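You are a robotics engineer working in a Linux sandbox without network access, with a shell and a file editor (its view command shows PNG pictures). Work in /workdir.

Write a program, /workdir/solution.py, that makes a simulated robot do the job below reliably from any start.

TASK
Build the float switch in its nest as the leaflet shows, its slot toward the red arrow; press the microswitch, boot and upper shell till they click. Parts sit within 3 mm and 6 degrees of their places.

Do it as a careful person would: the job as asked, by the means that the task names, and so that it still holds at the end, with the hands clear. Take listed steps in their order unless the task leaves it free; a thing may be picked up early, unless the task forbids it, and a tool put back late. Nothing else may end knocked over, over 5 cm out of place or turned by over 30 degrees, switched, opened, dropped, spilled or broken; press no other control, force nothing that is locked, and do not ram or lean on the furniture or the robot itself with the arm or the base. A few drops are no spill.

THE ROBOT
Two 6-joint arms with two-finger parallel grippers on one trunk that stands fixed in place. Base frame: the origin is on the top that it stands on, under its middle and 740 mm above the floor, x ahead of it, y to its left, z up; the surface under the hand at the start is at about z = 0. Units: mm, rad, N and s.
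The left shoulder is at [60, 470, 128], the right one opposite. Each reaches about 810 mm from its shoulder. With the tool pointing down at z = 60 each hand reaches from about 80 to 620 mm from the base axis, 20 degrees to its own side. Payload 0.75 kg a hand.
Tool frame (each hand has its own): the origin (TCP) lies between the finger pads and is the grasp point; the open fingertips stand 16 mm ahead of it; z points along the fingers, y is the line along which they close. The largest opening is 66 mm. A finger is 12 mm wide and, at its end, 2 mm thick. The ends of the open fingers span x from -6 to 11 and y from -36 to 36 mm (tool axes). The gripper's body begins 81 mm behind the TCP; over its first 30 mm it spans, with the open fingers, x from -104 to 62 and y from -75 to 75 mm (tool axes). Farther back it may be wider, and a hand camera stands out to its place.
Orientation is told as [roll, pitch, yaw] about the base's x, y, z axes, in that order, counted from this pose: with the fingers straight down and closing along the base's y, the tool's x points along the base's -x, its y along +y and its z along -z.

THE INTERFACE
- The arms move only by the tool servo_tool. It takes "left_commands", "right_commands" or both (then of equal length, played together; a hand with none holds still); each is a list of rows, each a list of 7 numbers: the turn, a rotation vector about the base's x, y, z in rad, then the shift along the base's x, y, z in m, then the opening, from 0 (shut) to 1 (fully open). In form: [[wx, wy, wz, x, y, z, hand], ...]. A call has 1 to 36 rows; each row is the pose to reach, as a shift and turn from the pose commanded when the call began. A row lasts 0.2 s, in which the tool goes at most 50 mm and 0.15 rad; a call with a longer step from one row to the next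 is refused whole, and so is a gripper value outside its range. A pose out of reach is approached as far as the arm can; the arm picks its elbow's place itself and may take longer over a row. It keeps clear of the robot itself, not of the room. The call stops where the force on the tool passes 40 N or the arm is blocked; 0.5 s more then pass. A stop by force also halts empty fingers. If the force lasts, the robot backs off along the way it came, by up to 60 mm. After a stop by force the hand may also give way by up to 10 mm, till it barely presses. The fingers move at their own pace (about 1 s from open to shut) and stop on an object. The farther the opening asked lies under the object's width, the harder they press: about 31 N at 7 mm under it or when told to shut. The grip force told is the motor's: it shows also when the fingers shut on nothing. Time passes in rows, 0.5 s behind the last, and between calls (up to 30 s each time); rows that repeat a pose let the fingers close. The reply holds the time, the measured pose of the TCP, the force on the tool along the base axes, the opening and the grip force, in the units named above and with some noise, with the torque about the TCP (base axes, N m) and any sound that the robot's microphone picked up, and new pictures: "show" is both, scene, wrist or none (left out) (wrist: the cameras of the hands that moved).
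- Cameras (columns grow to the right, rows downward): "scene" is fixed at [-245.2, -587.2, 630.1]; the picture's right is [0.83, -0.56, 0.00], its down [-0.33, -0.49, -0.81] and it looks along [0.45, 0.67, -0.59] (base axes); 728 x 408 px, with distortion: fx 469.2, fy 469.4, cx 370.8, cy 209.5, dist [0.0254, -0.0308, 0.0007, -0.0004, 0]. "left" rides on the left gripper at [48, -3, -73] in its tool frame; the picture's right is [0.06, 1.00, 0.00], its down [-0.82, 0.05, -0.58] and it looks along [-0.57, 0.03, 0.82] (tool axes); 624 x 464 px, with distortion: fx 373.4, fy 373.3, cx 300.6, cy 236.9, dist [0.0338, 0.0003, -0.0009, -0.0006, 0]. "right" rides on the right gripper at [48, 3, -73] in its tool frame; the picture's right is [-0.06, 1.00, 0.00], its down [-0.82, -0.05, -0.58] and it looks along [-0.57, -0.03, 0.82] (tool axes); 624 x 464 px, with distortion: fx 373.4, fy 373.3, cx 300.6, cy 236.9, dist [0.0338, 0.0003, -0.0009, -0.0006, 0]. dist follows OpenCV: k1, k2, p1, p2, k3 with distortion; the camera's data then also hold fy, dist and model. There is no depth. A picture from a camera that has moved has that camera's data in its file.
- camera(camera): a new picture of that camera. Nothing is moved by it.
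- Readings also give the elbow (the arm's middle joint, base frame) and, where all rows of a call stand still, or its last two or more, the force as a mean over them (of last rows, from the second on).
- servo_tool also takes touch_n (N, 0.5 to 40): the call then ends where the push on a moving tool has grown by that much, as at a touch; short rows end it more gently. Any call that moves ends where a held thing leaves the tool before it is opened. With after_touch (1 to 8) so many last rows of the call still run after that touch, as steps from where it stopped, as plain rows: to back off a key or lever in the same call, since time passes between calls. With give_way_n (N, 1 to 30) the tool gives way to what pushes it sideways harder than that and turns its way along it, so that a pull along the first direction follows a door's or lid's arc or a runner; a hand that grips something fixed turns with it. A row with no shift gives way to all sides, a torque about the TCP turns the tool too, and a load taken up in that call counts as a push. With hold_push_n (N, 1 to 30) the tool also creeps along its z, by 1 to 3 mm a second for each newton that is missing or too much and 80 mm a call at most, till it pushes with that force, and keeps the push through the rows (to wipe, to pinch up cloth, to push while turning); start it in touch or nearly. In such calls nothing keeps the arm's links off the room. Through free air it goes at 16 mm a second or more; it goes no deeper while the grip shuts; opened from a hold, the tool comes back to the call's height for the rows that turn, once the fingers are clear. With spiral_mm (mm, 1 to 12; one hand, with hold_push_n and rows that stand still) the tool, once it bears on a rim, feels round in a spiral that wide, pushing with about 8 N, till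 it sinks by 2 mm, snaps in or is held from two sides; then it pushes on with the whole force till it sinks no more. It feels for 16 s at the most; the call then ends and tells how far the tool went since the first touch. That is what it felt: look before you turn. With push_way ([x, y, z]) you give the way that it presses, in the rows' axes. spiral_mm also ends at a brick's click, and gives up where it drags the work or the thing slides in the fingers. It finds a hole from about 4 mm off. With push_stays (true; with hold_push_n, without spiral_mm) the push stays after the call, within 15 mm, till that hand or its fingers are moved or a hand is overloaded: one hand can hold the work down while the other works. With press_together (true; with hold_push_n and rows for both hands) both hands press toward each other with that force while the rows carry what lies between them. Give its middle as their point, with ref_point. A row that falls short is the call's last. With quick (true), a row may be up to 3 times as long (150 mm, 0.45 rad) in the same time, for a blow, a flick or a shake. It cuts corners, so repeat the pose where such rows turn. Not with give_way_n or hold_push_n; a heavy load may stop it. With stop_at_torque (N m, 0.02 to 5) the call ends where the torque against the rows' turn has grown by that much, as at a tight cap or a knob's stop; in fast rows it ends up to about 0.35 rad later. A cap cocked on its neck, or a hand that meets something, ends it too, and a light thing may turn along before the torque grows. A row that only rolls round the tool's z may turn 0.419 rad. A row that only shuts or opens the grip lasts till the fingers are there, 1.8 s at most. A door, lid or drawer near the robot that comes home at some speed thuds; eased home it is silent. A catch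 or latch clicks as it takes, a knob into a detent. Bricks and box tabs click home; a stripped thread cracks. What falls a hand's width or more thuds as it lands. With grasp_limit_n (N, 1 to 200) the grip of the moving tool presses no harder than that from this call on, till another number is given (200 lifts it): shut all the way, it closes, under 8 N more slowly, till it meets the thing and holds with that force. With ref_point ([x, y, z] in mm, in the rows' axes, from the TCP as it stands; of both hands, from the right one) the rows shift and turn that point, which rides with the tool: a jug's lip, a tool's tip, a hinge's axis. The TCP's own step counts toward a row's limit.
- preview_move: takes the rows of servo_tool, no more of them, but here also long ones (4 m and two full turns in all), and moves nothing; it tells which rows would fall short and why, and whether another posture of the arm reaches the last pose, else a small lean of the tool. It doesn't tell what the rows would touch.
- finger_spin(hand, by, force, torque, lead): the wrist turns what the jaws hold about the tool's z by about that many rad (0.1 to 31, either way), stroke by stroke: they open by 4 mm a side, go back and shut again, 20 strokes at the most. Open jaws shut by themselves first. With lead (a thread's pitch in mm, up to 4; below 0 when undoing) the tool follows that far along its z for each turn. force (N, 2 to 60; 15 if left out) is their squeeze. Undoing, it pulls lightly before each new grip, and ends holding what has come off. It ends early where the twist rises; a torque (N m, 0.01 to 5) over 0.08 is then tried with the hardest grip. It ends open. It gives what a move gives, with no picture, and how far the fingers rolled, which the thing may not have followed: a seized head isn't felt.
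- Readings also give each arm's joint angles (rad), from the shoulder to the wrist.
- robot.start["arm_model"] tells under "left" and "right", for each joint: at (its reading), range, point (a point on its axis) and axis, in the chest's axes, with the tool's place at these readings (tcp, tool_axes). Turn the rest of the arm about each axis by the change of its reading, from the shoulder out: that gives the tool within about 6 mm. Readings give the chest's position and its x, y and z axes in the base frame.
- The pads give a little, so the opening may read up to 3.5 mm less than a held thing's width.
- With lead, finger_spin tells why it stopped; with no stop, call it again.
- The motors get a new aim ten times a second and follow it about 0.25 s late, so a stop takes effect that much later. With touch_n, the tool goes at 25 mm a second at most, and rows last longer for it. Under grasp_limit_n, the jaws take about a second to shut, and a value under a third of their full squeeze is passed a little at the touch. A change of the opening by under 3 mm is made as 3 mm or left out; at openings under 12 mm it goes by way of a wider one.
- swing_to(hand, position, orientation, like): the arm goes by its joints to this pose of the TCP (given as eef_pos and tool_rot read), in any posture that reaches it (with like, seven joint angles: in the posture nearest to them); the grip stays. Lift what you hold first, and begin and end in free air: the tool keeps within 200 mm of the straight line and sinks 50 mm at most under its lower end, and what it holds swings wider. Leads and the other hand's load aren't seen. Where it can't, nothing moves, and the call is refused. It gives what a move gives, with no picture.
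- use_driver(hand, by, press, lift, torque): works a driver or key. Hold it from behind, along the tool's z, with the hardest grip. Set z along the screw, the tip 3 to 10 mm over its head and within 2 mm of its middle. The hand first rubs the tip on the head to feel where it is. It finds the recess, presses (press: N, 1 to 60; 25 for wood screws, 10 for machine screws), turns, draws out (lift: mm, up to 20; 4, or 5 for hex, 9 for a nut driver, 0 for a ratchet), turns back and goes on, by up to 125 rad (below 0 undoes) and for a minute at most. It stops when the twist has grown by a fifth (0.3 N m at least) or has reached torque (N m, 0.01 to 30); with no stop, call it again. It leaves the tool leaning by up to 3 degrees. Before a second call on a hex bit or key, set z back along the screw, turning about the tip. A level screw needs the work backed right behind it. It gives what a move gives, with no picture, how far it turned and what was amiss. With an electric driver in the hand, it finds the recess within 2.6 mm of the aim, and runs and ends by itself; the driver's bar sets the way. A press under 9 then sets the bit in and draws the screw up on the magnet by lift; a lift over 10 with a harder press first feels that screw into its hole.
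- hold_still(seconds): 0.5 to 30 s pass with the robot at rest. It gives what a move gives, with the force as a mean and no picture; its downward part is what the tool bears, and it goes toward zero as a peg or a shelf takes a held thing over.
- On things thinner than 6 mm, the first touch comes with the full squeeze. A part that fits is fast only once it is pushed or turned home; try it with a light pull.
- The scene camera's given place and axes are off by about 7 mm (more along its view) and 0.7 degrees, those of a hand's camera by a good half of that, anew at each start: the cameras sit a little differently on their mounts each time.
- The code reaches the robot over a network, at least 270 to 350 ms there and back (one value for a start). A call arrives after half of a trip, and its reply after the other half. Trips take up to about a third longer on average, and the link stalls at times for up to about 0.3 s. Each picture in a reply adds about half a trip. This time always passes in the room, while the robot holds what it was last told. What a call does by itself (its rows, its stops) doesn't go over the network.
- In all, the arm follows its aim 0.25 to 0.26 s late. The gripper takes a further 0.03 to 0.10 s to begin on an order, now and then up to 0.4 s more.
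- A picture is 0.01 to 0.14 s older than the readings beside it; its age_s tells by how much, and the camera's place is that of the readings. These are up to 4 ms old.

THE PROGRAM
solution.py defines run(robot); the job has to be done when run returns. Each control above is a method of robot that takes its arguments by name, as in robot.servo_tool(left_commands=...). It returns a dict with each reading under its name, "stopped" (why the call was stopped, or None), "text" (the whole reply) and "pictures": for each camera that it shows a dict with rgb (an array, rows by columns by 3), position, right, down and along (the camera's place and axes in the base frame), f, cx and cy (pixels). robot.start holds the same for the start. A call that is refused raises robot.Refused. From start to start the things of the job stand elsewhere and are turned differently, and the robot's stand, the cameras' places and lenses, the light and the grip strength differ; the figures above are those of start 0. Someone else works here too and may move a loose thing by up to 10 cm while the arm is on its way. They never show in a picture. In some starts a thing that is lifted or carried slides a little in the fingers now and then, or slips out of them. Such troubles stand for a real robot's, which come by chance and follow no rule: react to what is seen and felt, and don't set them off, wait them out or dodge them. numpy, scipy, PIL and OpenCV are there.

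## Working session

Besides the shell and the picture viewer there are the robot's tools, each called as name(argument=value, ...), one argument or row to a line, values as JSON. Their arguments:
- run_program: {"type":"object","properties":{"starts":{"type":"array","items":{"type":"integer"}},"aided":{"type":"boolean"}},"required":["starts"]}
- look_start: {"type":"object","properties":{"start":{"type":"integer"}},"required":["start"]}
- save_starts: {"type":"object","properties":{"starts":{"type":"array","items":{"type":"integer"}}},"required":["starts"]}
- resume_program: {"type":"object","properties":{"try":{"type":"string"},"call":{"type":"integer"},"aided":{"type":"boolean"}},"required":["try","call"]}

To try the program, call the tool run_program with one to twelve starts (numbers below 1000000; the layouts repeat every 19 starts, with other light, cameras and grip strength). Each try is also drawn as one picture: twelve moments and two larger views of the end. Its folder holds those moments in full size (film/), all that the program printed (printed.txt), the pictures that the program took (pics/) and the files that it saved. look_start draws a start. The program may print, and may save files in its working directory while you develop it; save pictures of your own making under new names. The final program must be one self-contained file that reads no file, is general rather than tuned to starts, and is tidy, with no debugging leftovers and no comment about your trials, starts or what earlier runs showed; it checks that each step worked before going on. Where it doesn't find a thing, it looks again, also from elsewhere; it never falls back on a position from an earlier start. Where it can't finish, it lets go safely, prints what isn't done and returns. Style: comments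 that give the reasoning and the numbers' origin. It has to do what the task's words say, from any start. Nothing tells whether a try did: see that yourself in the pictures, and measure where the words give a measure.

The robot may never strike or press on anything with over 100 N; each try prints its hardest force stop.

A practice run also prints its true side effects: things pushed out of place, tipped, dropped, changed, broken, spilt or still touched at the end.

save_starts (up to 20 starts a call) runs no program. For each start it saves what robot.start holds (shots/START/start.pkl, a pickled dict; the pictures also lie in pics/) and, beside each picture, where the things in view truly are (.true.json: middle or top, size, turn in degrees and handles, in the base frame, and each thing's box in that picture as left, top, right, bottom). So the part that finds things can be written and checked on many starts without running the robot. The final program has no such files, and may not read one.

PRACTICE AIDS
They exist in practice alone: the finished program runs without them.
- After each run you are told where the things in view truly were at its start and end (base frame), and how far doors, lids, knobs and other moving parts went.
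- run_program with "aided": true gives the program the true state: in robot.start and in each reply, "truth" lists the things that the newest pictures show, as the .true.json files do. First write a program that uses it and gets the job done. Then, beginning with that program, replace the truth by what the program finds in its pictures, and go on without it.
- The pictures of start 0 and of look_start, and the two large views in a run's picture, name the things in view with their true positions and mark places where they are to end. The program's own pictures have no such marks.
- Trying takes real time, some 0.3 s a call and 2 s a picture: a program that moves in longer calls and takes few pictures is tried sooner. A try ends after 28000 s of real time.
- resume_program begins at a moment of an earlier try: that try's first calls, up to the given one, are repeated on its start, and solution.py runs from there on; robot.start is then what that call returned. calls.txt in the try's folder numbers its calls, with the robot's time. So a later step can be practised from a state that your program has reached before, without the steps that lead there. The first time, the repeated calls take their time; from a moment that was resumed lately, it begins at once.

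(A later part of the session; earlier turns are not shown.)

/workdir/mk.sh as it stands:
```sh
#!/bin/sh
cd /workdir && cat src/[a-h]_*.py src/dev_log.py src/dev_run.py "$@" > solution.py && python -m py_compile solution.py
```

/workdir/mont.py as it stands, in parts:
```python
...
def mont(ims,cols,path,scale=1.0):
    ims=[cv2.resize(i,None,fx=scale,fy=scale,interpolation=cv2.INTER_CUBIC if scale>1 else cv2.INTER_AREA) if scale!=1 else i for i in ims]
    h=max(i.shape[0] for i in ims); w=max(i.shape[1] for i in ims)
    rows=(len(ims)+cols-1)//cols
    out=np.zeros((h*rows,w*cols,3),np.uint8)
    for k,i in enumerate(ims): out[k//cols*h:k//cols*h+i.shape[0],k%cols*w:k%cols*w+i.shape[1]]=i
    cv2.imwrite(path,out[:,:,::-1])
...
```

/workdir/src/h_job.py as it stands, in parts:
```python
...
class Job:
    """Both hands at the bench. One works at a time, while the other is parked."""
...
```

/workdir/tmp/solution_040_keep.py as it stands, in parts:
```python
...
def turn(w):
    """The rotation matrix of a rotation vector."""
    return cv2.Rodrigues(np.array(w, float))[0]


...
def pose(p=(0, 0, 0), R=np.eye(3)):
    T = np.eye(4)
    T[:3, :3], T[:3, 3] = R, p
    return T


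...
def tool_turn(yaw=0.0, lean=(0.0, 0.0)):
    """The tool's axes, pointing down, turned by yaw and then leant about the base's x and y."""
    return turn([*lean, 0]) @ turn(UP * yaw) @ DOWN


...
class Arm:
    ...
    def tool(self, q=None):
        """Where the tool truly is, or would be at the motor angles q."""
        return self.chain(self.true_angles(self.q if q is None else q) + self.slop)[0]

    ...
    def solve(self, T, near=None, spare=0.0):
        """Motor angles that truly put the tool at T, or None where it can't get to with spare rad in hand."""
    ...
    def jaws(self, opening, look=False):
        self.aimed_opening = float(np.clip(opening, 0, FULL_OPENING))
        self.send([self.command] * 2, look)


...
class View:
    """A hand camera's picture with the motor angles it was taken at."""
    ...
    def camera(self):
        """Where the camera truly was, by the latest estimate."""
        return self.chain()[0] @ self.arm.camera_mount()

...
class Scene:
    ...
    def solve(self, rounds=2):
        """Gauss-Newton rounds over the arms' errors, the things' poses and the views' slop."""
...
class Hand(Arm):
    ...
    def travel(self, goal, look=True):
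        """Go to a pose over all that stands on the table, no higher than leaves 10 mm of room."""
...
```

View /workdir/runs/047_start99/film.png

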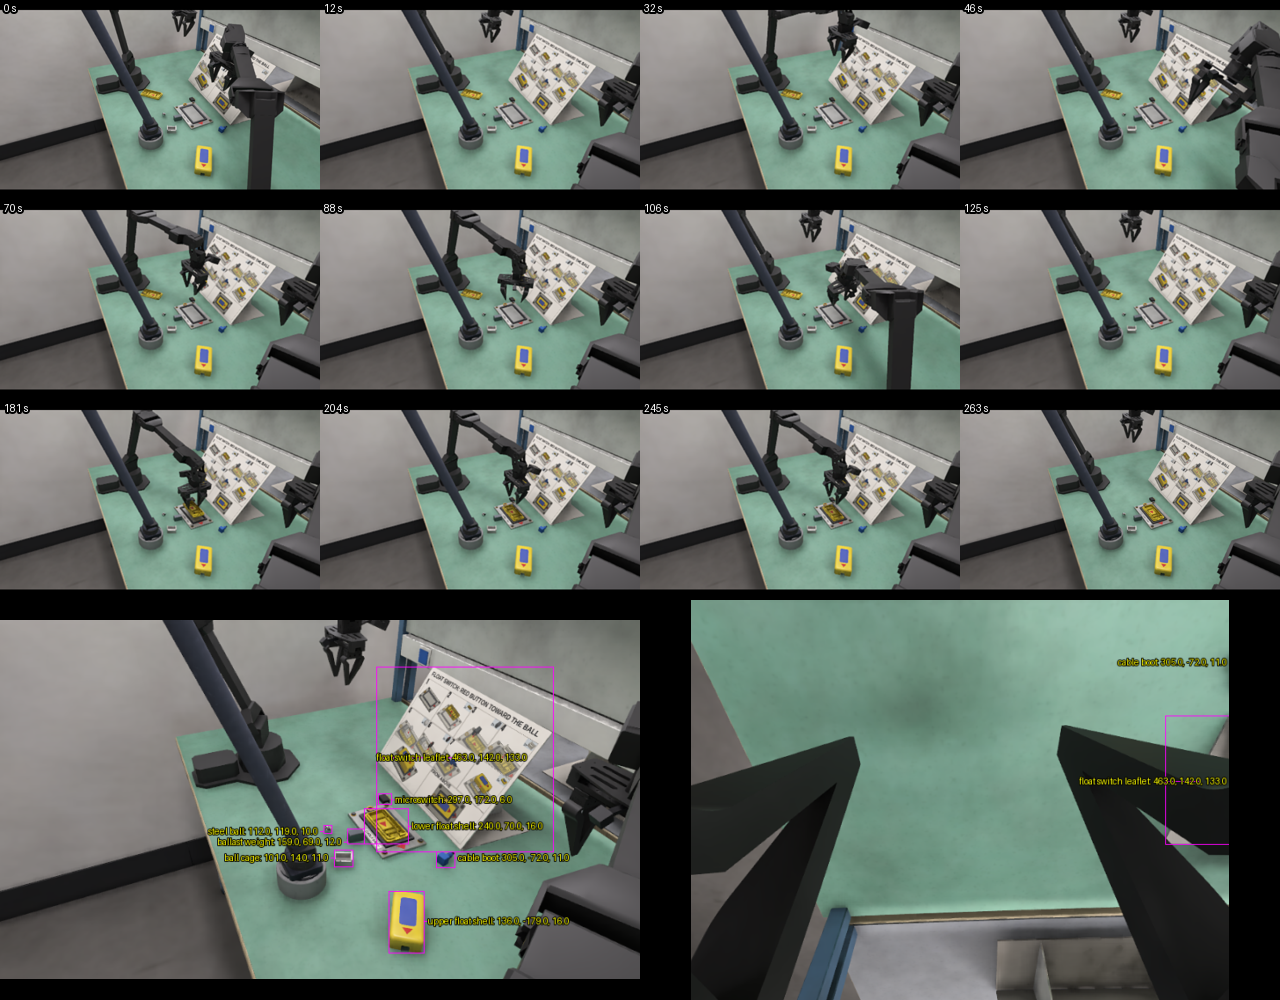

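View /workdir/runs/047_start101/film.png

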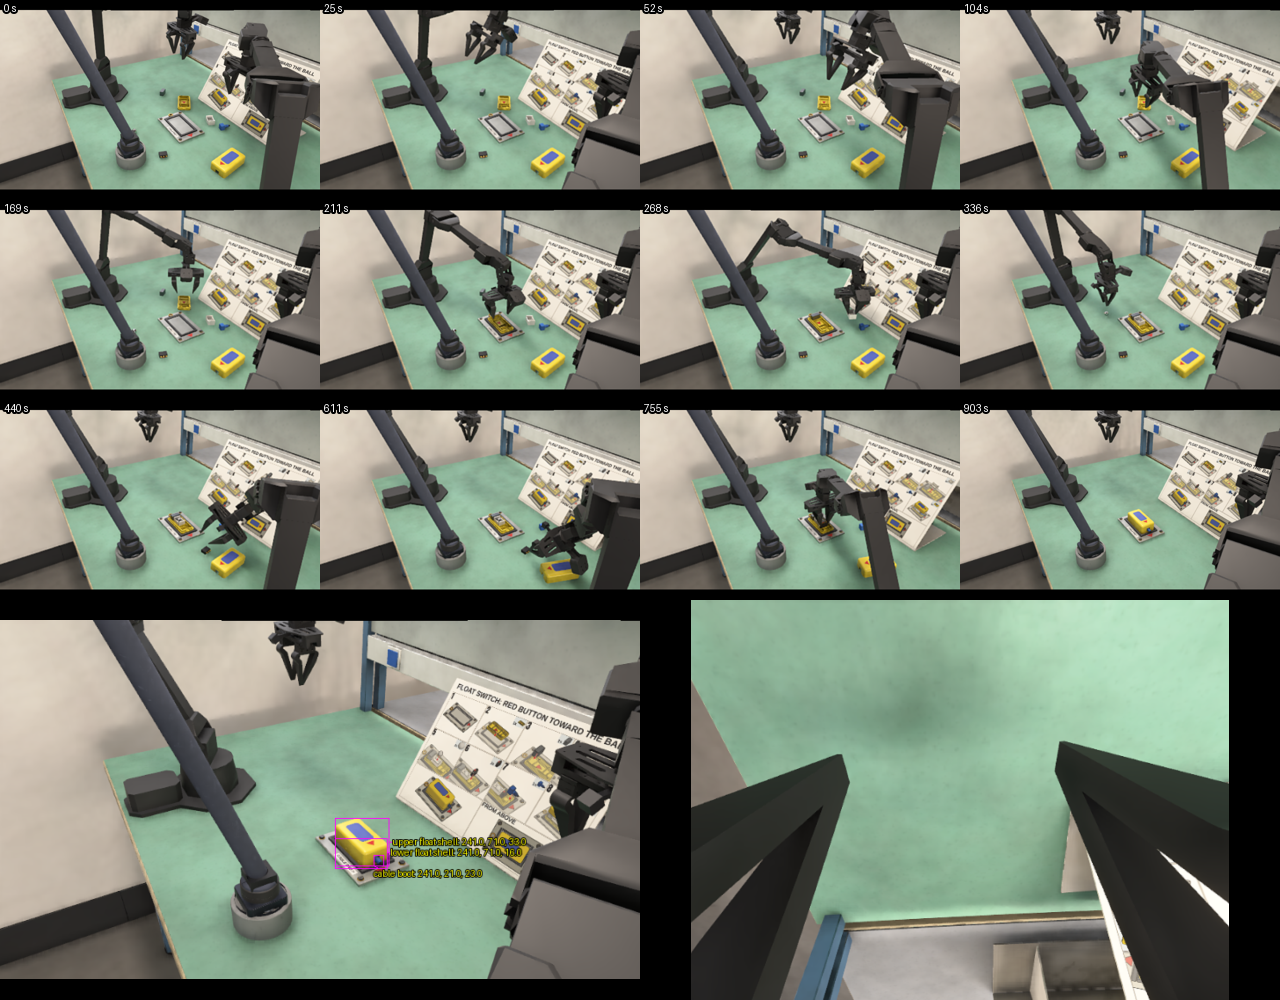

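```bash
cd /workdir; cat src/e_bench.py
```

```text
# The trunk's and the arms' feet as x, y, radius and height, and points on them and on their slimmer posts.
FEET = [(0, 0, 50, 100), (60, 470, 105, 30), (60, -470, 105, 30)]
POSTS = np.vstack([circle(radius * (1 if z < height else 0.7), z, 40, x, y)
                   for x, y, radius, height in FEET for z in range(10, 200, 15)])


class Bench:
    """What stands on the table, as far as the hand cameras have shown it."""

    SURE = 0.62    # of a part's edges, 65 % and more mostly find contrast where it truly lies, under 60 % elsewhere
    LIKELY = 0.36  # a part's merit (see candidate) is about 0.5 to 0.85 where it truly lies, up to 0.35 elsewhere
    BUSY = 0.038   # an empty nest or cage is up to 0.034 busy (see Picture.colours), the ball 0.041 to 0.085

    def __init__(self, arms):
        self.scene, self.things, self.last_seen, self.built = Scene(arms), {}, {}, [NEST]
        self.failures = []  # the moves that went wrong

    def obstacles(self, but=None):
        """Points on all that a hand must keep clear of."""
        return np.vstack([POSTS, *(apply(thing.pose, part.skin) for part, thing in self.things.items() if part is not but)])

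    def neighbours(self, part, T, gap):
        """The other things whose outline, seen from above, comes within gap mm of the part at T."""
        def close(other, at):
            points = apply(inv(at) @ T, part.skin[::5]) - other.middle
            return (abs(points) < other.size / 2 + gap + 100 * abs(at[2, :3]).round()).all(1).any()
        return [other for other, thing in self.things.items() if other not in (part, LEAFLET) and close(other, thing.pose)]

    def screens(self, view, part, T, gap=30):
        """The triangles of the things near a part at T that may hide it in a view."""
        to_camera = inv(view.camera())
        return [other.mesh.front(to_camera @ self.things[other].pose) for other in self.neighbours(part, T, gap)]

    def lies_on(self, part, T):
        """Which of the nest and the lower shell a part at T overlaps."""
        return [other for other in self.neighbours(part, T, -2) if other is NEST or other is LOWER and part is not NEST]

    def askew(self, part, T):
        """Whether a part at T may lie on or lean against something."""
        return bool(self.lies_on(part, T) or apart(T, rested(part, T), 40) > 5 and self.neighbours(part, T, 4))

    def note(self, part, T):
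        """A part now lies at T: flat on the table, unless something else may bear it."""
        tilt, height = (0.1, 5) if self.askew(part, T) else (0.002, 0.1)
        self.things[part] = Thing(part, T if height > 1 else rested(part, T), (tilt, tilt, 1, 50, 50, height))

    def home(self, part):
        """Where a part belongs."""
        return self.things[NEST if part is LOWER else LOWER].pose @ part.place

    def count_as_built(self, part):
        """Its pocket holds a part within half a millimetre, which is closer than one view tells."""
        self.things[part] = Thing(part, self.home(part), (0.002, 0.002, 0.1, 5, 5, 0.3))
        self.built += [part] * (part not in self.built)

    def lose(self, part):
        self.last_seen[part] = self.things.pop(part).pose

    def fit(self, view, part, T, loose, tilt=0.02):
        """Fit a part's edges to a view, from the pose T that may be loose mm and tilt rad off."""
        to_camera, screens = inv(view.camera()), view.screens + self.screens(view, part, T)
        doubt = turned_doubt(to_camera, [tilt, tilt, tilt + 0.03 * loose, loose + 1, loose + 1, 100 * tilt])
        fit = EdgeFit(view.picture, part.mesh, to_camera @ T, screens).settle(loose, doubt)
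        if loose > 2 and fit.score > 0.3:
            # From the better pose other edges show, and those that had settled wrongly get another chance.
            return max(fit, EdgeFit(view.picture, part.mesh, fit.T, screens).settle(loose, doubt), key=lambda f: f.score)
        return fit

    def trial_fit(self, view, part, T, loose, tilt):
        """Like fit, where the part may not be there: an empty pocket has a box's edges, too. The colours tell:
        a part's top has its own to over 50 % (the steel's sides mirror the table), the pocket to under 5 %."""
        fit = self.fit(view, part, T, loose, tilt)
        heights = apply(view.camera() @ fit.T, part.skin)[:, 2]
        pixels = view.picture.project(apply(fit.T, part.skin[heights > heights.max() - 0.3 * np.ptp(heights)]))
        own = np.max([sample(view.colours()[name], pixels[None])[0] for name in part.tones], axis=0)
        own = own[view.picture.usable(pixels)]
        fit.score *= own.sum() > 0.35 * len(own)
        return fit

    def sight(self, view, part, loose=2.0, sure=SURE):
        """Look for a known thing where it is expected; tells whether it is there."""
        thing = self.things[part]
        fit = self.fit(view, part, thing.pose, loose)
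        trace('    sight', part.name, round(fit.score, 2), round(fit.share, 2), step_to(view.camera() @ fit.T, thing.pose) * DEG)
        if fit.score > sure:
            self.scene.add(view, thing, fit)
        return fit.score > sure

    def matches(self, view, part, tumbled, floor, where):
        """Where a part's colours match a view, leaving out what other things cover (but not those it may lie on)."""
        camera, mask = view.camera(), view.picture.covered.copy()
        # Against the pale nest, only a part of a strong colour stands out.
        grounds = (LOWER,) if part in (WEIGHT, CAGE, SWITCH) else (LOWER, NEST)
        for other in (NEST, *ORDER, LEAFLET):
            if other is not part and other in self.things:
                shape = np.zeros_like(mask)
                view.picture.paint(shape, other.mesh, inv(camera) @ self.things[other].pose, 1)
                mask = mask & ~shape | view.picture.covered if floor and other in grounds else mask | shape
        return search(view.picture, view.colours(), camera, part, resting_poses(part, tumbled), mask, where, floor)

    def candidate(self, view, part, where, tumbled=False, floor=0.0, tilt=0.03):
        """Of the best few matches in a view, the one of most merit, which is its colours' score times
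        its edges': (merit, pose, fit) or None."""
        found, matches = [], self.matches(view, part, tumbled, floor, where)
        leans = [(0, 0)] + [(0.25, 0), (-0.25, 0), (0, 0.25), (0, -0.25)] * (tilt > 0.1)
        for score, T in matches:
            if len(found) < 3 + 3 * tumbled and score > 0.25 and all(apart(T, other, 60) > 20 for _, other, _ in found):
                starts = [T @ pose(part.middle, turn(T[:2, :3].T @ lean)) @ pose(-part.middle) for lean in leans]
                fits = [self.trial_fit(view, part, start, 8 if part is NEST else 3, tilt) for start in starts]
                fit = max(fits, key=lambda fit: fit.score)
                # Tipped over, a part shows fewer edges, which then fit more easily: it needs a lead in its colours, too.
                usual = T[2, 2] > 0.9 or T[2, 0] < -0.9 and part is SWITCH
                found.append((score * fit.score * (1 if usual else 0.85 * score / matches[0][0]), T, fit))
        return max(found, key=lambda entry: entry[0], default=None)

    def fallen(self, view, part, where):
        """Like candidate, for a part that may lie any way up: on the table, or aslant on other things."""
        flat_down = self.candidate(view, part, where, True)
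        if flat_down and flat_down[0] > 0.45 and flat_down[2].score > 0.7:
            return flat_down
        aslant = self.candidate(view, part, where, True, NEST_TOP, 0.15)
        if aslant:
            # Something must bear it, and nothing is higher than 45 mm. Being freer, this fit must also be a tenth better.
            merit, T = 0.9 * aslant[0], view.camera() @ aslant[2].T
            borne = self.askew(part, T) and -6 < apply(T, part.feet)[:, 2].min() < 45
            if borne and not (flat_down and flat_down[0] >= merit):
                return merit, T, aslant[2]
        return flat_down

    # ------------------------------------------------------------ the leaflet and the nest

    def find_leaflet(self, views):
        """Its foot is the straight line, across the way ahead, with table before it and paper behind."""
        x, y = np.mgrid[280:620:3.0, -520:520:3.0]
        votes, counts = np.zeros((2, *x.shape)), np.zeros(x.shape)
        for view in views:
            points = apply(inv(view.camera()), np.dstack([x, y, 0 * x]))
            pixels = view.picture.project(points)
            usable = view.picture.usable(pixels) & (points[..., 2] > 20)
            votes += [sample(view.colours()[name], pixels) * usable for name in ('table', 'pale')]
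            counts += usable
        table, paper = votes / np.maximum(counts, 1)
        # It stands behind the parts and faces the robot to within 30 degrees.
        at_x, at_y, yaw = np.mgrid[320:560:3.0, -260:260:10.0, -0.5:0.5:0.025].reshape(3, -1, 1)
        along, score = np.linspace(-205, 205, 30), 0
        for behind, image in ((-20, table), (-6, table), (6, paper - table), (20, paper - table)):
            rows = (at_x + behind * np.cos(yaw) - along * np.sin(yaw) - x[0, 0]) / 3
            columns = (at_y + behind * np.sin(yaw) + along * np.cos(yaw) - y[0, 0]) / 3
            score += image[rows.clip(0, x.shape[0] - 1).astype(int), columns.clip(0, x.shape[1] - 1).astype(int)].mean(1)
        best = score.argmax(), 0
        self.things[LEAFLET] = Thing(LEAFLET, flat(at_x[best], at_y[best], 0, yaw[best]))

    def on_table(self, x, y):
        """Whether places are on the free top: before or beside the leaflet, and off the robot's feet."""
        T = inv(self.things[LEAFLET].pose)
        free = (T[0, 0] * x + T[0, 1] * y + T[0, 3] < 0) | (abs(T[1, 0] * x + T[1, 1] * y + T[1, 3]) > 225)
        return free & np.all([np.hypot(x - at_x, y - at_y) > radius for at_x, at_y, radius, _ in FEET], axis=0)

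    def sight_nest(self, view):
        """Tells whether a view shows the nest, also while the arm is so little known that it seems 90 mm off.
        Its plate and frame have parallel edges, on which a wrong fit gets up to 62 %: ask for more."""
        if not self.sight(view, NEST, 6, 0.7):
            found = self.candidate(view, NEST, self.on_table, floor=NEST_TOP, tilt=0.06)
            if not found or found[2].score < 0.7 or apart(found[1], self.things[NEST].pose, 100) > 90:
                return False
            self.scene.add(view, self.things[NEST], found[2])
        self.scene.solve(3)
        return True

    def find_nest(self, views):
        found = [(self.candidate(view, NEST, self.on_table, floor=NEST_TOP, tilt=0.06), view) for view in views]
        found = [(*entry, view) for entry, view in found if entry and entry[2].score > 0.7]
        found.sort(key=lambda entry: -entry[0])
        # Only in a view of most of it do the arrow and the ring tell one end from the other.
        if found and found[0][0] > 0.4:
            self.note(NEST, found[0][1])
            for *_, view in found:
                self.sight_nest(view)

    # ------------------------------------------------------------ the parts

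    def find_parts(self, views, parts, fallen=False):
        """Find parts, the surest first: several are grey, and one that is found hides its place from the others."""
        missing = [part for part in parts if part not in self.things and part is not BALL]
        seek = self.fallen if fallen else self.candidate
        found = [(seek(view, part, self.on_table), part, view) for view in views for part in missing]
        found = sorted(((*entry, part, view) for entry, part, view in found if entry), key=lambda entry: -entry[0])
        for merit, T, fit, part, view in found:
            taken = self.neighbours(part, T, -2) and apart(T, rested(part, T), 40) < 5
            if part not in self.things and merit > self.LIKELY and fit.score > self.SURE and not taken:
                trace('  found', part.name, round(merit, 2), round(fit.score, 2), T[:3, 3], T[2, :3], [round(m, 2) for m, t, _, p, _ in found if p is part and apart(t, T, 30) > 25][:1], [(p.name, round(m, 2)) for m, t, _, p, _ in found if p is not part and apart(t, T, 0) < 20][:1])
                self.note(part, T)
                self.scene.add(view, self.things[part], fit)
                self.scene.solve()
                # Other views of it help to tie the two arms together.
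                for _, other_T, other_fit, other, other_view in found:
                    if other is part and other_view is not view and other_fit.score > 0.66 and apart(other_T, T, 40) < 25:
                        self.scene.add(other_view, self.things[part], other_fit)
                self.scene.solve()
        if 0 < sum(part not in self.things for part in missing) < len(missing):
            self.find_parts(views, parts, fallen)
        elif BALL in parts and BALL not in self.things:
            merit, T = max((self.ball_in(view, self.on_table) for view in views), key=lambda entry: entry[0])
            trace('  found ball', round(merit, 2), T[:3, 3])
            if merit > 0.62:  # where it truly lies, its best view gives 0.75 and more
                self.things[BALL] = Thing(BALL, T)

    def busy_places(self, view, T, half):
        """On the pale nest or cage the ball's colour tells nothing, but inside them nothing else is as busy.
        Yields the busiest places within half mm (x, y) of T, as (how busy, pose)."""
        x, y = np.mgrid[-half[0] - 8:half[0] + 8.5, -half[1] - 8:half[1] + 8.5]
        points = apply(inv(view.camera()) @ T, np.dstack([x, y, 0 * x + 11]))
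        pixels = view.picture.project(points)
        disc = cv2.getStructuringElement(cv2.MORPH_ELLIPSE, (17, 17)).astype(np.float32)
        busy = np.sqrt(sample(view.colours()['busy'], pixels)) * (view.picture.usable(pixels) & (points[..., 2] > 20))
        means = cv2.matchTemplate(busy, disc / disc.sum(), cv2.TM_CCORR)
        for _ in range(8):
            _, best, _, (column, row) = cv2.minMaxLoc(means)
            yield best ** 2, T @ flat(row - half[0], column - half[1], 0)
            cv2.circle(means, (column, row), 10, 0, -1)

    def bedded(self, T):
        """The ball over the place T, come to lie on whatever is there."""
        skin = np.vstack([T[:3, 3] * [1, 1, 0], *(apply(self.things[other].pose, other.skin)
                                                  for other in self.neighbours(BALL, T, 2))])
        rises = 9.5 ** 2 - ((skin[:, :2] - T[:2, 3]) ** 2).sum(1)
        return flat(*T[:2, 3], np.max(skin[rises > 0, 2] + np.sqrt(rises[rises > 0])) - 9.5)

    def ball_in_shell(self, view):
        """Its height follows from its place, on the lower shell's floor, ribs or wall, and the other way round."""
        def over_shell(x, y):
            return (abs(apply(inv(shell), np.stack([x, y, 0 * x], -1))[..., :2]) < LOWER.size[:2] / 2).all(-1)
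        T = shell = self.things[LOWER].pose
        for _ in range(2):
            score, T = (self.matches(view, BALL, False, self.bedded(T)[2, 3], over_shell) + [(0, T)])[0]
        return score, self.bedded(T)

    def ball_on_plate(self, view):
        """The nest's corner bolts and its lettering, along one side, are as busy as the ball. But from within 260 mm
        they match at most 60 % of its outline, and the rest of the nest 54 %."""
        found, nest = [(0, np.eye(4))], self.things[NEST].pose
        for busy, T in self.busy_places(view, nest, (80, 53)):
            if busy > 0.75 * self.BUSY and apart(view.camera(), T, 0) < 260:
                for loose in (5, 2):
                    fit = self.fit(view, BALL, self.bedded(T), loose, 0.001)
                    T = view.camera() @ fit.T
                x, y, _ = (inv(nest) @ T)[:3, 3]
                if fit.share > 0.6 and fit.score > (0.64 if y < -33 or y > 35 and abs(x) > 50 else 0.55):
                    found.append((fit.score + 0.1, self.bedded(T)))
        return max(found, key=lambda entry: entry[0])

    def ball_in(self, view, where):
        """The likeliest place of the ball in a view, on the table, the nest or the lower shell: (merit, pose)."""
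        found = [self.ball_on_plate(view)] + self.matches(view, BALL, False, 0, where)[:1]
        if LOWER in self.things:
            found.append(self.ball_in_shell(view))
        if CAGE in self.built or LOWER not in self.things or not self.lies_on(LOWER, self.things[LOWER].pose):
            # The half sizes are those of the cage's and the nest's inside, less the ball's radius.
            around = (self.home(BALL), (7, 2)) if CAGE in self.built else (self.things[NEST].pose, (46, 20))
            busy, T = next(self.busy_places(view, *around))
            found.append((min(0.9, 0.55 * busy / self.BUSY), pose(T[:3, 3])))
        return max(found, key=lambda entry: entry[0] * bool(where(*entry[1][:2, 3])))

    def locate(self, view, part, loose):
        """See a loose part from near by, up to loose mm from where it was; tells whether it is seen.
        Failing that, seek it within 140 mm: someone may have moved it by 100."""
        old = self.things[part].pose

        def within(reach):
            return lambda x, y: (np.hypot(x - old[0, 3], y - old[1, 3]) < reach) & self.on_table(x, y)
        if part is BALL:
            merit, T = self.ball_in(view, within(140))
            trace('    ball', round(merit, 2), T[:3, 3] - old[:3, 3])
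            if merit > 0.55:
                self.things[BALL] = Thing(BALL, pose(T[:3, 3], old[:3, :3]))
            return merit > 0.55
        tilt = 0.1 if self.askew(part, old) else 0.02
        fit = self.trial_fit(view, part, old, loose, tilt)
        if part in (LOWER, UPPER) and loose > 2:
            # The wrong way round, a shell's outline still fits, but of all its edges 7 to 20 % fewer do.
            turned = self.trial_fit(view, part, old @ HALF_TURN, loose, tilt)
            fit = turned if turned.score > fit.score + 0.04 else fit
        trace('    locate', part.name, round(fit.score, 2), round(fit.share, 2), step_to(view.camera() @ fit.T, old) * DEG)
        sure = self.SURE if loose > 2 else 0.55
        if fit.score < (0.7 if loose > 2 else sure):
            # Where something much like it still lies, it can only have turned or tipped.
            found = self.fallen(view, part, within(40 if fit.score > 0.55 else 140))
            trace('    instead', found and (round(found[0], 2), round(found[2].score, 2), step_to(found[1], old) * DEG))
            if found and found[0] > 0.25 and apart(found[2].T, fit.T, 20) < 3:
                sure = 0.45  # its colours, sought afresh, point to the same place
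            elif found and found[0] > (0.2 if found[2].score > 0.7 else self.LIKELY) and found[2].score > fit.score + 0.05:
                fit = found[2]
        if fit.score < sure:
            return False
        T = view.camera() @ fit.T
        # Earlier sightings count only as long as it hasn't stirred.
        if loose > 2 or apart(T, old, 30) > 6:
            self.note(part, T)
        self.scene.add(view, self.things[part], fit)
        return True

    def in_view(self, view, part):
        """Whether a view ought to show most of a part."""
        T = self.things[part].pose
        return EdgeFit(view.picture, part.mesh, inv(view.camera()) @ T, self.screens(view, part, T)).share > 0.7

    def ball_off_middle(self, view):
        """How far along its cage the ball lies from the middle; None if it isn't seen in there."""
        busy, T = next(self.busy_places(view, self.home(BALL), (7, 1)))
        fit = self.fit(view, BALL, T, 2, 0.001)
        # Where most of its outline shows, that gives the line of sight, which meets its known height within 0.5 mm.
        places = view.camera()[:3, 3], apply(view.camera() @ fit.T if fit.score > 0.65 else T, BALL.middle)
        eye, seen = apply(inv(self.home(BALL)), places) - BALL.middle
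        off = eye[0] + (seen[0] - eye[0]) * eye[2] / (eye[2] - seen[2])
        trace('    ball in cage', round(busy, 3), round(fit.score, 2), round(off, 1), round((inv(self.home(BALL)) @ T)[0, 3], 1))
        return None if busy < self.BUSY else off

    def in_place(self, view, part, sure=0.4):
        """Whether a view shows a part in its place, within the 3 mm and 6 degrees that the task allows."""
        if part is BALL:
            return self.ball_off_middle(view) is not None
        fit = self.trial_fit(view, part, self.home(part), 1.5, 0.005)
        trace('    in place', part.name, round(fit.score, 2), step_to(view.camera() @ fit.T, self.home(part)) * DEG)
        return fit.score > sure and apart(view.camera() @ fit.T, self.home(part), 25) < 2.8

    def see_load(self, view):
        """Fit what the hand holds; tells whether it is seen. The jaws centre and square it,
        but it may have slid down and pitched between them."""
        load, camera, to_camera = view.arm.load, view.camera(), inv(view.arm.camera_mount())
        screens = self.screens(view, load.part, camera @ to_camera @ load.pose, 20)
        down, pitching = -camera[2, :3] @ to_camera[:3, :3] * [1, 0, 1], load.part is not BALL
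        axes = to_camera @ pose(R=turn([0, np.arctan2(down[0], down[2]), 0]))
        # The doubts of a load that has stayed as it was taken, and of one that has slid; a slide is of some 6 mm.
        stayed, slid = (turned_doubt(axes, [0.006, 0.006 + pitch * pitching, 0.006, 0.8, 0.4, slide])
                        for pitch, slide in ((0.01, 1), (0.08, 6)))

        def fit(T, loose):
            edges = EdgeFit(view.picture, load.part.mesh, to_camera @ T, screens)
            return edges.settle(loose, slid, edges.T)
        best = max(fit(load.pose, 0), fit(load.pose, 2), key=lambda edges: edges.score)
        for pitch, slide in product((0, 0.15, -0.15, 0.3, -0.3) if pitching else (0,), (2, 7, 12)):
            if best.score < 0.68:
                other = fit(pose(TIP + down * slide, turn([0, pitch, 0])) @ pose(-TIP) @ load.guess, 5)
                best = other if other.score > best.score + 0.08 else best
        if best.score > 0.5:
            # Weigh what is seen against how it was taken: as having stayed, unless that is 3 doubts less likely.
            (offset, doubt), taken = best.verdict(), to_camera @ load.guess
            step = step_to(best.T, taken) + offset
            surprise = [step @ inv(prior + doubt) @ step for prior in (stayed, slid)]
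            prior = slid if surprise[0] > surprise[1] + 3 ** 2 else stayed
            load.pose = inv(to_camera) @ nudged(taken, prior @ inv(prior + doubt) @ step)
            trace('    load', round(best.score, 2), round(best.share, 2), step_to(inv(to_camera) @ best.T, load.guess) * DEG, step_to(load.pose, load.guess) * DEG, 'SLID' * (prior is slid))
        trace('    load NOT SEEN', round(best.score, 2), round(best.share, 2)) if best.score <= 0.5 else None
        view.screens = [load.part.mesh.front(to_camera @ load.pose)]
        # The ball mirrors the fingers, so its outline may not show; the jaws' opening vouches for it.
        return best.score > 0.5 or load.part is BALL
```

```bash
cd /workdir && ls runs/047_start101/film runs/047_start99/pics/*.png | tr '\n' ' ' | sed 's#runs/047_start99/pics/##g'; python - <<'E'
import cv2,glob,numpy as np
from mont import mont
fs=sorted(glob.glob('runs/047_start101/film/*'))[8:11]
ims=[cv2.imread(f)[:,:,::-1][150:408,300:728] for f in fs]
mont(ims,2,'tmp/f101.png',2)
fs=sorted(glob.glob('runs/047_start99/pics/*.png'))[-14:-8]
ims=[]
for f in fs:
    im=cv2.imread(f)[:,:,::-1].copy(); cv2.putText(im,f.split('/')[-1],(5,25),0,.9,(255,0,0),2); ims.append(im)
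mont(ims,3,'tmp/m99.png',0.9)
E
./mk.sh
```

```text
000_left.png 000_right.png 000_scene.png 003_left.png 005_left.png 006_right.png 007_right.png 009_left.png 010_left.png 012_left.png 013_left.png 014_left.png 016_left.png 017_left.png 018_left.png 021_right.png 023_right.png 024_right.png 025_right.png 027_right.png 028_right.png 030_right.png 031_right.png 034_left.png 036_left.png 038_left.png 041_left.png 044_right.png 046_right.png 048_right.png 051_right.png 054_left.png 056_left.png 057_left.png 061_left.png 062_left.png 064_left.png 065_left.png 072_left.png 074_left.png 075_left.png 077_left.png 078_left.png 080_left.png 081_left.png 082_left.png 084_left.png 085_left.png  runs/047_start101/film: 00_0s.png 01_25s.png 02_52s.png 03_104s.png 04_169s.png 05_211s.png 06_268s.png 07_336s.png 08_440s.png 09_611s.png 10_755s.png 11_903s.png 
```

View /workdir/tmp/f101.png

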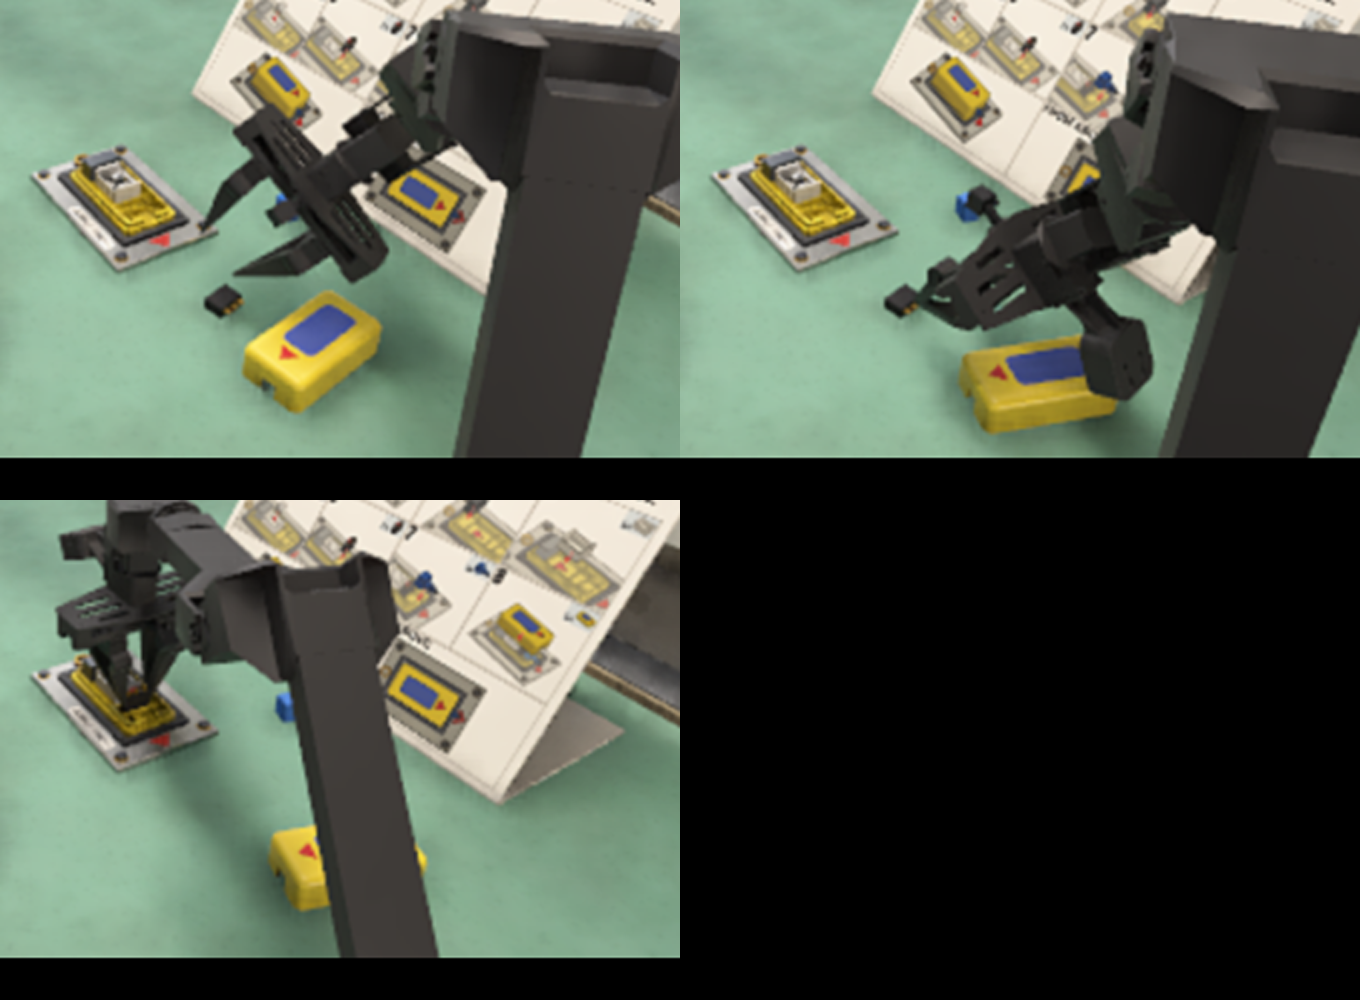

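View /workdir/tmp/m99.png

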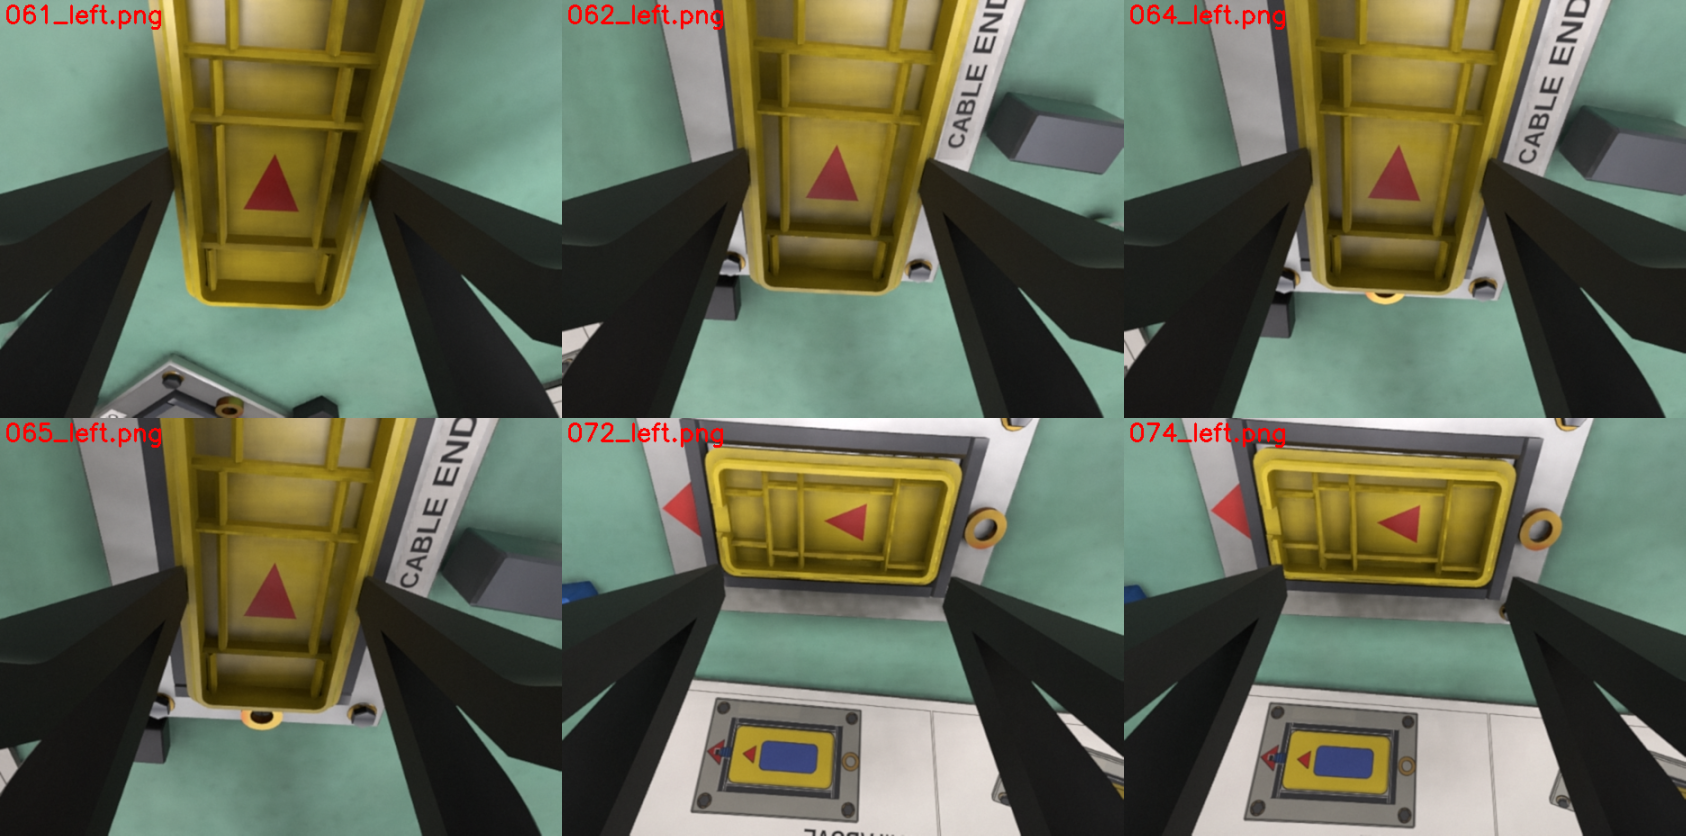

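run_program(
  starts=[99,101],
  aided=true,
)

```text
start 99: the program ran to its end; ended at 798 s after 250 calls; force stops 0; side effects: none; picture: runs/048_start99/film.png
truly, at the start (base frame, mm): lower float shell middle [123.0, 303.0, 8.0], turned 132.0 degrees; ballast weight middle [159.0, 69.0, 12.0], turned -96.0 degrees; ball cage middle [101.0, 14.0, 11.0], turned -25.0 degrees; steel ball middle [112.0, 119.0, 10.0], turned -90.0 degrees; microswitch middle [297.0, 172.0, 6.0], turned -12.0 degrees; cable boot middle [305.0, -72.0, 11.0], turned 11.0 degrees; upper float shell middle [136.0, -179.0, 16.0], turned -126.0 degrees; float switch leaflet middle [463.0, 142.0, 133.0], turned -94.0 degrees
truly, at the end (base frame, mm): lower float shell middle [240.0, 70.0, 16.0], turned -90.0 degrees; ballast weight middle [240.0, 108.0, 24.0], turned -90.0 degrees; ball cage middle [241.0, 76.0, 23.0], turned -90.0 degrees; steel ball middle [240.0, 77.0, 25.0], turned 180.0 degrees; microswitch middle [240.0, 47.0, 22.0], turned -90.0 degrees; cable boot middle [240.0, 20.0, 23.0], turned -90.0 degrees; upper float shell middle [240.0, 70.0, 33.0], turned -90.0 degrees; float switch leaflet middle [463.0, 142.0, 133.0], turned -94.0 degrees
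Trying again: the lower shell lies elsewhere than was thought.
The float switch is built.
 250 END cpu 104 clock 797.9 pics 142

start 101: the program ran to its end; ended at 727 s after 218 calls; force stops 1, the hardest at 40 N; side effects: none; picture: runs/048_start101/film.png
truly, at the start (base frame, mm): lower float shell middle [348.0, 206.0, 8.0], turned -123.0 degrees; ballast weight middle [305.0, 331.0, 12.0], turned -49.0 degrees; ball cage middle [363.0, 34.0, 11.0], turned -113.0 degrees; steel ball middle [64.0, 123.0, 10.0], turned 35.0 degrees; microswitch middle [101.0, -39.0, 6.0], turned -109.0 degrees; cable boot middle [384.0, -25.0, 11.0], turned -14.0 degrees; upper float shell middle [265.0, -179.0, 16.0], turned -170.0 degrees; float switch leaflet middle [535.0, 4.0, 133.0], turned -87.0 degrees
truly, at the end (base frame, mm): lower float shell middle [241.0, 71.0, 16.0], turned -90.0 degrees; ballast weight middle [241.0, 109.0, 24.0], turned 90.0 degrees; ball cage middle [241.0, 78.0, 23.0], turned 90.0 degrees; steel ball middle [241.0, 77.0, 25.0], turned -54.0 degrees; microswitch middle [241.0, 48.0, 22.0], turned -90.0 degrees; cable boot middle [241.0, 21.0, 23.0], turned -90.0 degrees; upper float shell middle [241.0, 71.0, 33.0], turned -90.0 degrees
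Trying again: the left arm stopped short: stopped in row 9 (left hand): the held thing left the tool; the commanded pose is now the measured one.
Trying again: the right arm stopped short: stopped in row 6 (right hand): the held thing left the tool; the commanded pose is now the measured one.
Trying again: the right arm stopped short: stopped in row 3 (right hand): the force on the tool passed its limit at 40 N (the readings are from after the stop); the commanded pose is now the measured one.
The float switch is built.
 218 END cpu 130 clock 726.9 pics 124
```

```bash
cd /workdir && grep -n -A45 "^class Picture" src/b_pic.py | head -70; grep -n -A22 "^class View" src/d_scene.py; grep -E "MOVE|TROUBLE" runs/048_start101/trace.txt | cut -c1-170; ls runs/048_start101/film
```

```text
5:class Picture:
6-    """One hand-camera picture: its lens, its colours, and where the fingers cover it."""
7-
8-    def __init__(self, data):
9-        self.focal, self.centre = np.array([data['f'], data.get('fy', data['f'])]), np.array([data['cx'], data['cy']])
10-        self.lens = np.array(data.get('dist', np.zeros(5)), float)
11-        self.rgb = np.asarray(data['rgb'])
12-        self.size = np.array(self.rgb.shape[1::-1])
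13-        self.covered = np.zeros(self.rgb.shape[:2], np.uint8)
14-
15-    def project(self, points):
16-        """The pixels of points in the camera's frame, by OpenCV's lens model."""
17-        k1, k2, p1, p2, k3 = self.lens
18-        x, y = (points[..., k] / np.maximum(points[..., 2], 1) for k in (0, 1))
19-        r2 = np.minimum(x * x + y * y, 2)
20-        scale = 1 + r2 * (k1 + r2 * (k2 + r2 * k3))
21-        return np.stack([x * scale + 2 * p1 * x * y + p2 * (r2 + 2 * x * x),
22-                         y * scale + 2 * p2 * x * y + p1 * (r2 + 2 * y * y)], -1) * self.focal + self.centre
23-
24-    def paint(self, mask, mesh, T, margin):
25-        """Add a mesh's silhouette, widened by margin pixels, to a mask."""
26-        shape = np.zeros_like(mask)
27-        triangles = mesh.front(T)
28-        for triangle in self.project(triangles[triangles[..., 2].min(1) > 5]):
29-            cv2.fillConvexPoly(shape, np.round(triangle).astype(np.int32), 1)
30-        mask |= cv2.dilate(shape, np.ones((2 * margin + 1,) * 2))
31-
32-    def usable(self, pixels, mask=None):
33-        """Which pixels lie in the picture and outside the mask (if none is given: the fingers)."""
34-        inside = ((pixels > 2) & (pixels < self.size - 3)).all(-1)
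35-        u, v = np.moveaxis(np.clip(np.round(pixels), 0, self.size - 1).astype(int), -1, 0)
36-        return inside & ((self.covered if mask is None else mask)[v, u] == 0)
37-
38-    @lru_cache(2)
39-    def lab(self):
40-        """The picture in Lab colours, blurred just enough to take out the grain."""
41-        return cv2.cvtColor(cv2.GaussianBlur(self.rgb.astype(np.float32) / 255, (0, 0), 0.7), cv2.COLOR_RGB2Lab)
42-
43-    def tones(self):
44-        """Greenness, warmth and brightness as log ratios, to which light and colour cast only add."""
45-        red, green, blue = cv2.split(np.log(cv2.GaussianBlur(self.rgb.astype(np.float32), (0, 0), 0.9) + 8))
46-        return np.dstack([green - (red + blue) / 2, red - blue, (red + green + blue) / 3])
47-
48-    def table_tone(self):
49-        """The tones of the green table top, which serve as white balance; None if under a tenth shows it."""
50-        tones = self.tones()[::3, ::3].reshape(-1, 3)
5:class View:
6-    """A hand camera's picture with the motor angles it was taken at."""
7-
8-    def __init__(self, arm):
9-        self.arm, self.q, self.slop, self.settled = arm, arm.q, np.zeros(6), False
10-        self.picture = Picture(arm.reply['pictures'][arm.side])
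11-        self.opening = max(arm.opening, 0)
12-        tone = self.picture.table_tone()
13-        self.table_tone = arm.table_tone = arm.table_tone if tone is None else tone
14-        self.screens = []  # what the hand holds
15-        self.cover()
16-
17-    def chain(self):
18-        return self.arm.chain(self.arm.true_angles(self.q) + self.slop)
19-
20-    def camera(self):
21-        """Where the camera truly was, by the latest estimate."""
22-        return self.chain()[0] @ self.arm.camera_mount()
23-
24-    def cover(self):
25-        """Mark what the fingers and their slides hide."""
26-        slides = [loft(None, [rect(18, 45, z, x=-7, y=side * (50 + self.opening / 2)) for z in (-55, -27)])
27-                  for side in (1, -1)]
  38 MOVE lower shell left into nest tilt 0 cost 0.0 at [344.9 209.   -0.1]
  53 MOVE weight left into nest tilt 0 cost 0.0 at [301.5 334.1   0. ]
  60 TROUBLE the left arm stopped short: stopped in row 9 (left hand): the held thing left the tool; the commanded pose is now the measured one
  63 MOVE weight left into nest tilt 0 cost 0.1 at [300.9 281.7   0. ]
  78 MOVE cage left into nest tilt 0 cost 1.3 at [360.2  38.1   0.1]
  94 MOVE ball left [150.  210.   -0.1] tilt 35 cost 8.5 at [ 62.1 125.3   0. ]
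 107 MOVE ball left into nest tilt 0 cost 0.0 at [151.8 210.8   0. ]
 119 MOVE microswitch right [237.8 -80.2   6.1] tilt 35 cost 21.7 at [101.5 -26.6   6.1]
 133 MOVE microswitch right [240. -90.   0.] tilt 40 cost 13.8 at [237.6 -79.8   6.1]
 147 MOVE microswitch right into nest tilt 0 cost 0.9 at [238.7 -89.9   0. ]
 164 MOVE boot right into nest tilt 0 cost 0.4 at [372.1 -19.2  -0.1]
 182 MOVE upper shell right into nest tilt 0 cost 3.4 at [ 262.9 -176.     0.1]
 190 TROUBLE the right arm stopped short: stopped in row 6 (right hand): the held thing left the tool; the commanded pose is now the measured one
 195 MOVE upper shell right into nest tilt 0 cost 4.2 at [ 272.5 -154.5   -0. ]
 213 TROUBLE the right arm stopped short: stopped in row 3 (right hand): the force on the tool passed its limit at 40 N (the readings are from after the stop); the comman
00_0s.png
01_25s.png
02_52s.png
03_92s.png
04_125s.png
05_190s.png
06_240s.png
07_299s.png
08_372s.png
09_488s.png
10_601s.png
11_727s.png
```

```bash
cd /workdir && cat > src/x_body.py <<'E'


# dev experiment: look at the right hand from the scene camera and the left camera
def build(self):
    left, right = self.hands; out = []
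    T = pose((300, 170, 170), turn([-1.25, 0, 0]) @ tool_turn(np.pi / 2))
    for sp in (1, -1):
        T = pose((300, 170, 150), turn([-1.2, 0, 0]) @ tool_turn(sp * np.pi / 2))
        print('left', left.solve(T))
        if left.solve(T) is not None: left.travel(T); break
    for yaw in (0, 45, 90, 135, -45, -90):
        T = pose((290, -170, 70), tool_turn(np.radians(yaw)))
        if right.solve(T) is None: continue
        right.travel(T, look=False)
        p = right.robot.camera(camera='scene')['pictures']['scene']
        left.jaws(66, look=True); v = View(left)
        out.append(dict(yaw=yaw, tool=right.tool(), scene=p, left=left.reply['pictures']['left'], camera=v.camera()))
    pickle.dump(out, open('body.pkl', 'wb'))
Job.build = build
E
./mk.sh src/x_body.py; ls runs/048_start101/state* | head -20
```

```text
runs/048_start101/state_107_372.3.pkl
runs/048_start101/state_119_411.0.pkl
runs/048_start101/state_133_473.5.pkl
runs/048_start101/state_147_524.8.pkl
runs/048_start101/state_164_569.9.pkl
runs/048_start101/state_180_611.5.pkl
runs/048_start101/state_193_654.5.pkl
runs/048_start101/state_38_132.5.pkl
runs/048_start101/state_53_209.4.pkl
runs/048_start101/state_63_239.8.pkl
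runs/048_start101/state_78_286.2.pkl
runs/048_start101/state_94_334.4.pkl
```

resume_program(
  try="048_start101",
  call=38,
  aided=true,
)

```text
start 101: the program ran to its end; ended at 180 s after 20 calls; force stops 0; side effects: none; picture: runs/049_start101/film.png
truly, at the start (base frame, mm): lower float shell middle [348.0, 206.0, 8.0], turned -123.0 degrees; ballast weight middle [305.0, 331.0, 12.0], turned -49.0 degrees; ball cage middle [363.0, 34.0, 11.0], turned -113.0 degrees; steel ball middle [64.0, 123.0, 10.0], turned 35.0 degrees; microswitch middle [101.0, -39.0, 6.0], turned -109.0 degrees; cable boot middle [384.0, -25.0, 11.0], turned -14.0 degrees; upper float shell middle [265.0, -179.0, 16.0], turned -170.0 degrees; float switch leaflet middle [535.0, 4.0, 133.0], turned -87.0 degrees
truly, at the end (base frame, mm): lower float shell middle [348.0, 206.0, 8.0], turned -123.0 degrees; ballast weight middle [305.0, 331.0, 12.0], turned -49.0 degrees; ball cage middle [363.0, 34.0, 11.0], turned -113.0 degrees; steel ball middle [64.0, 123.0, 10.0], turned 35.0 degrees; microswitch middle [101.0, -39.0, 6.0], turned -109.0 degrees; cable boot middle [384.0, -25.0, 11.0], turned -14.0 degrees; upper float shell middle [265.0, -179.0, 16.0], turned -170.0 degrees
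left None
left None
The float switch is built.
  20 END cpu 0 clock 180.0 pics 12
```

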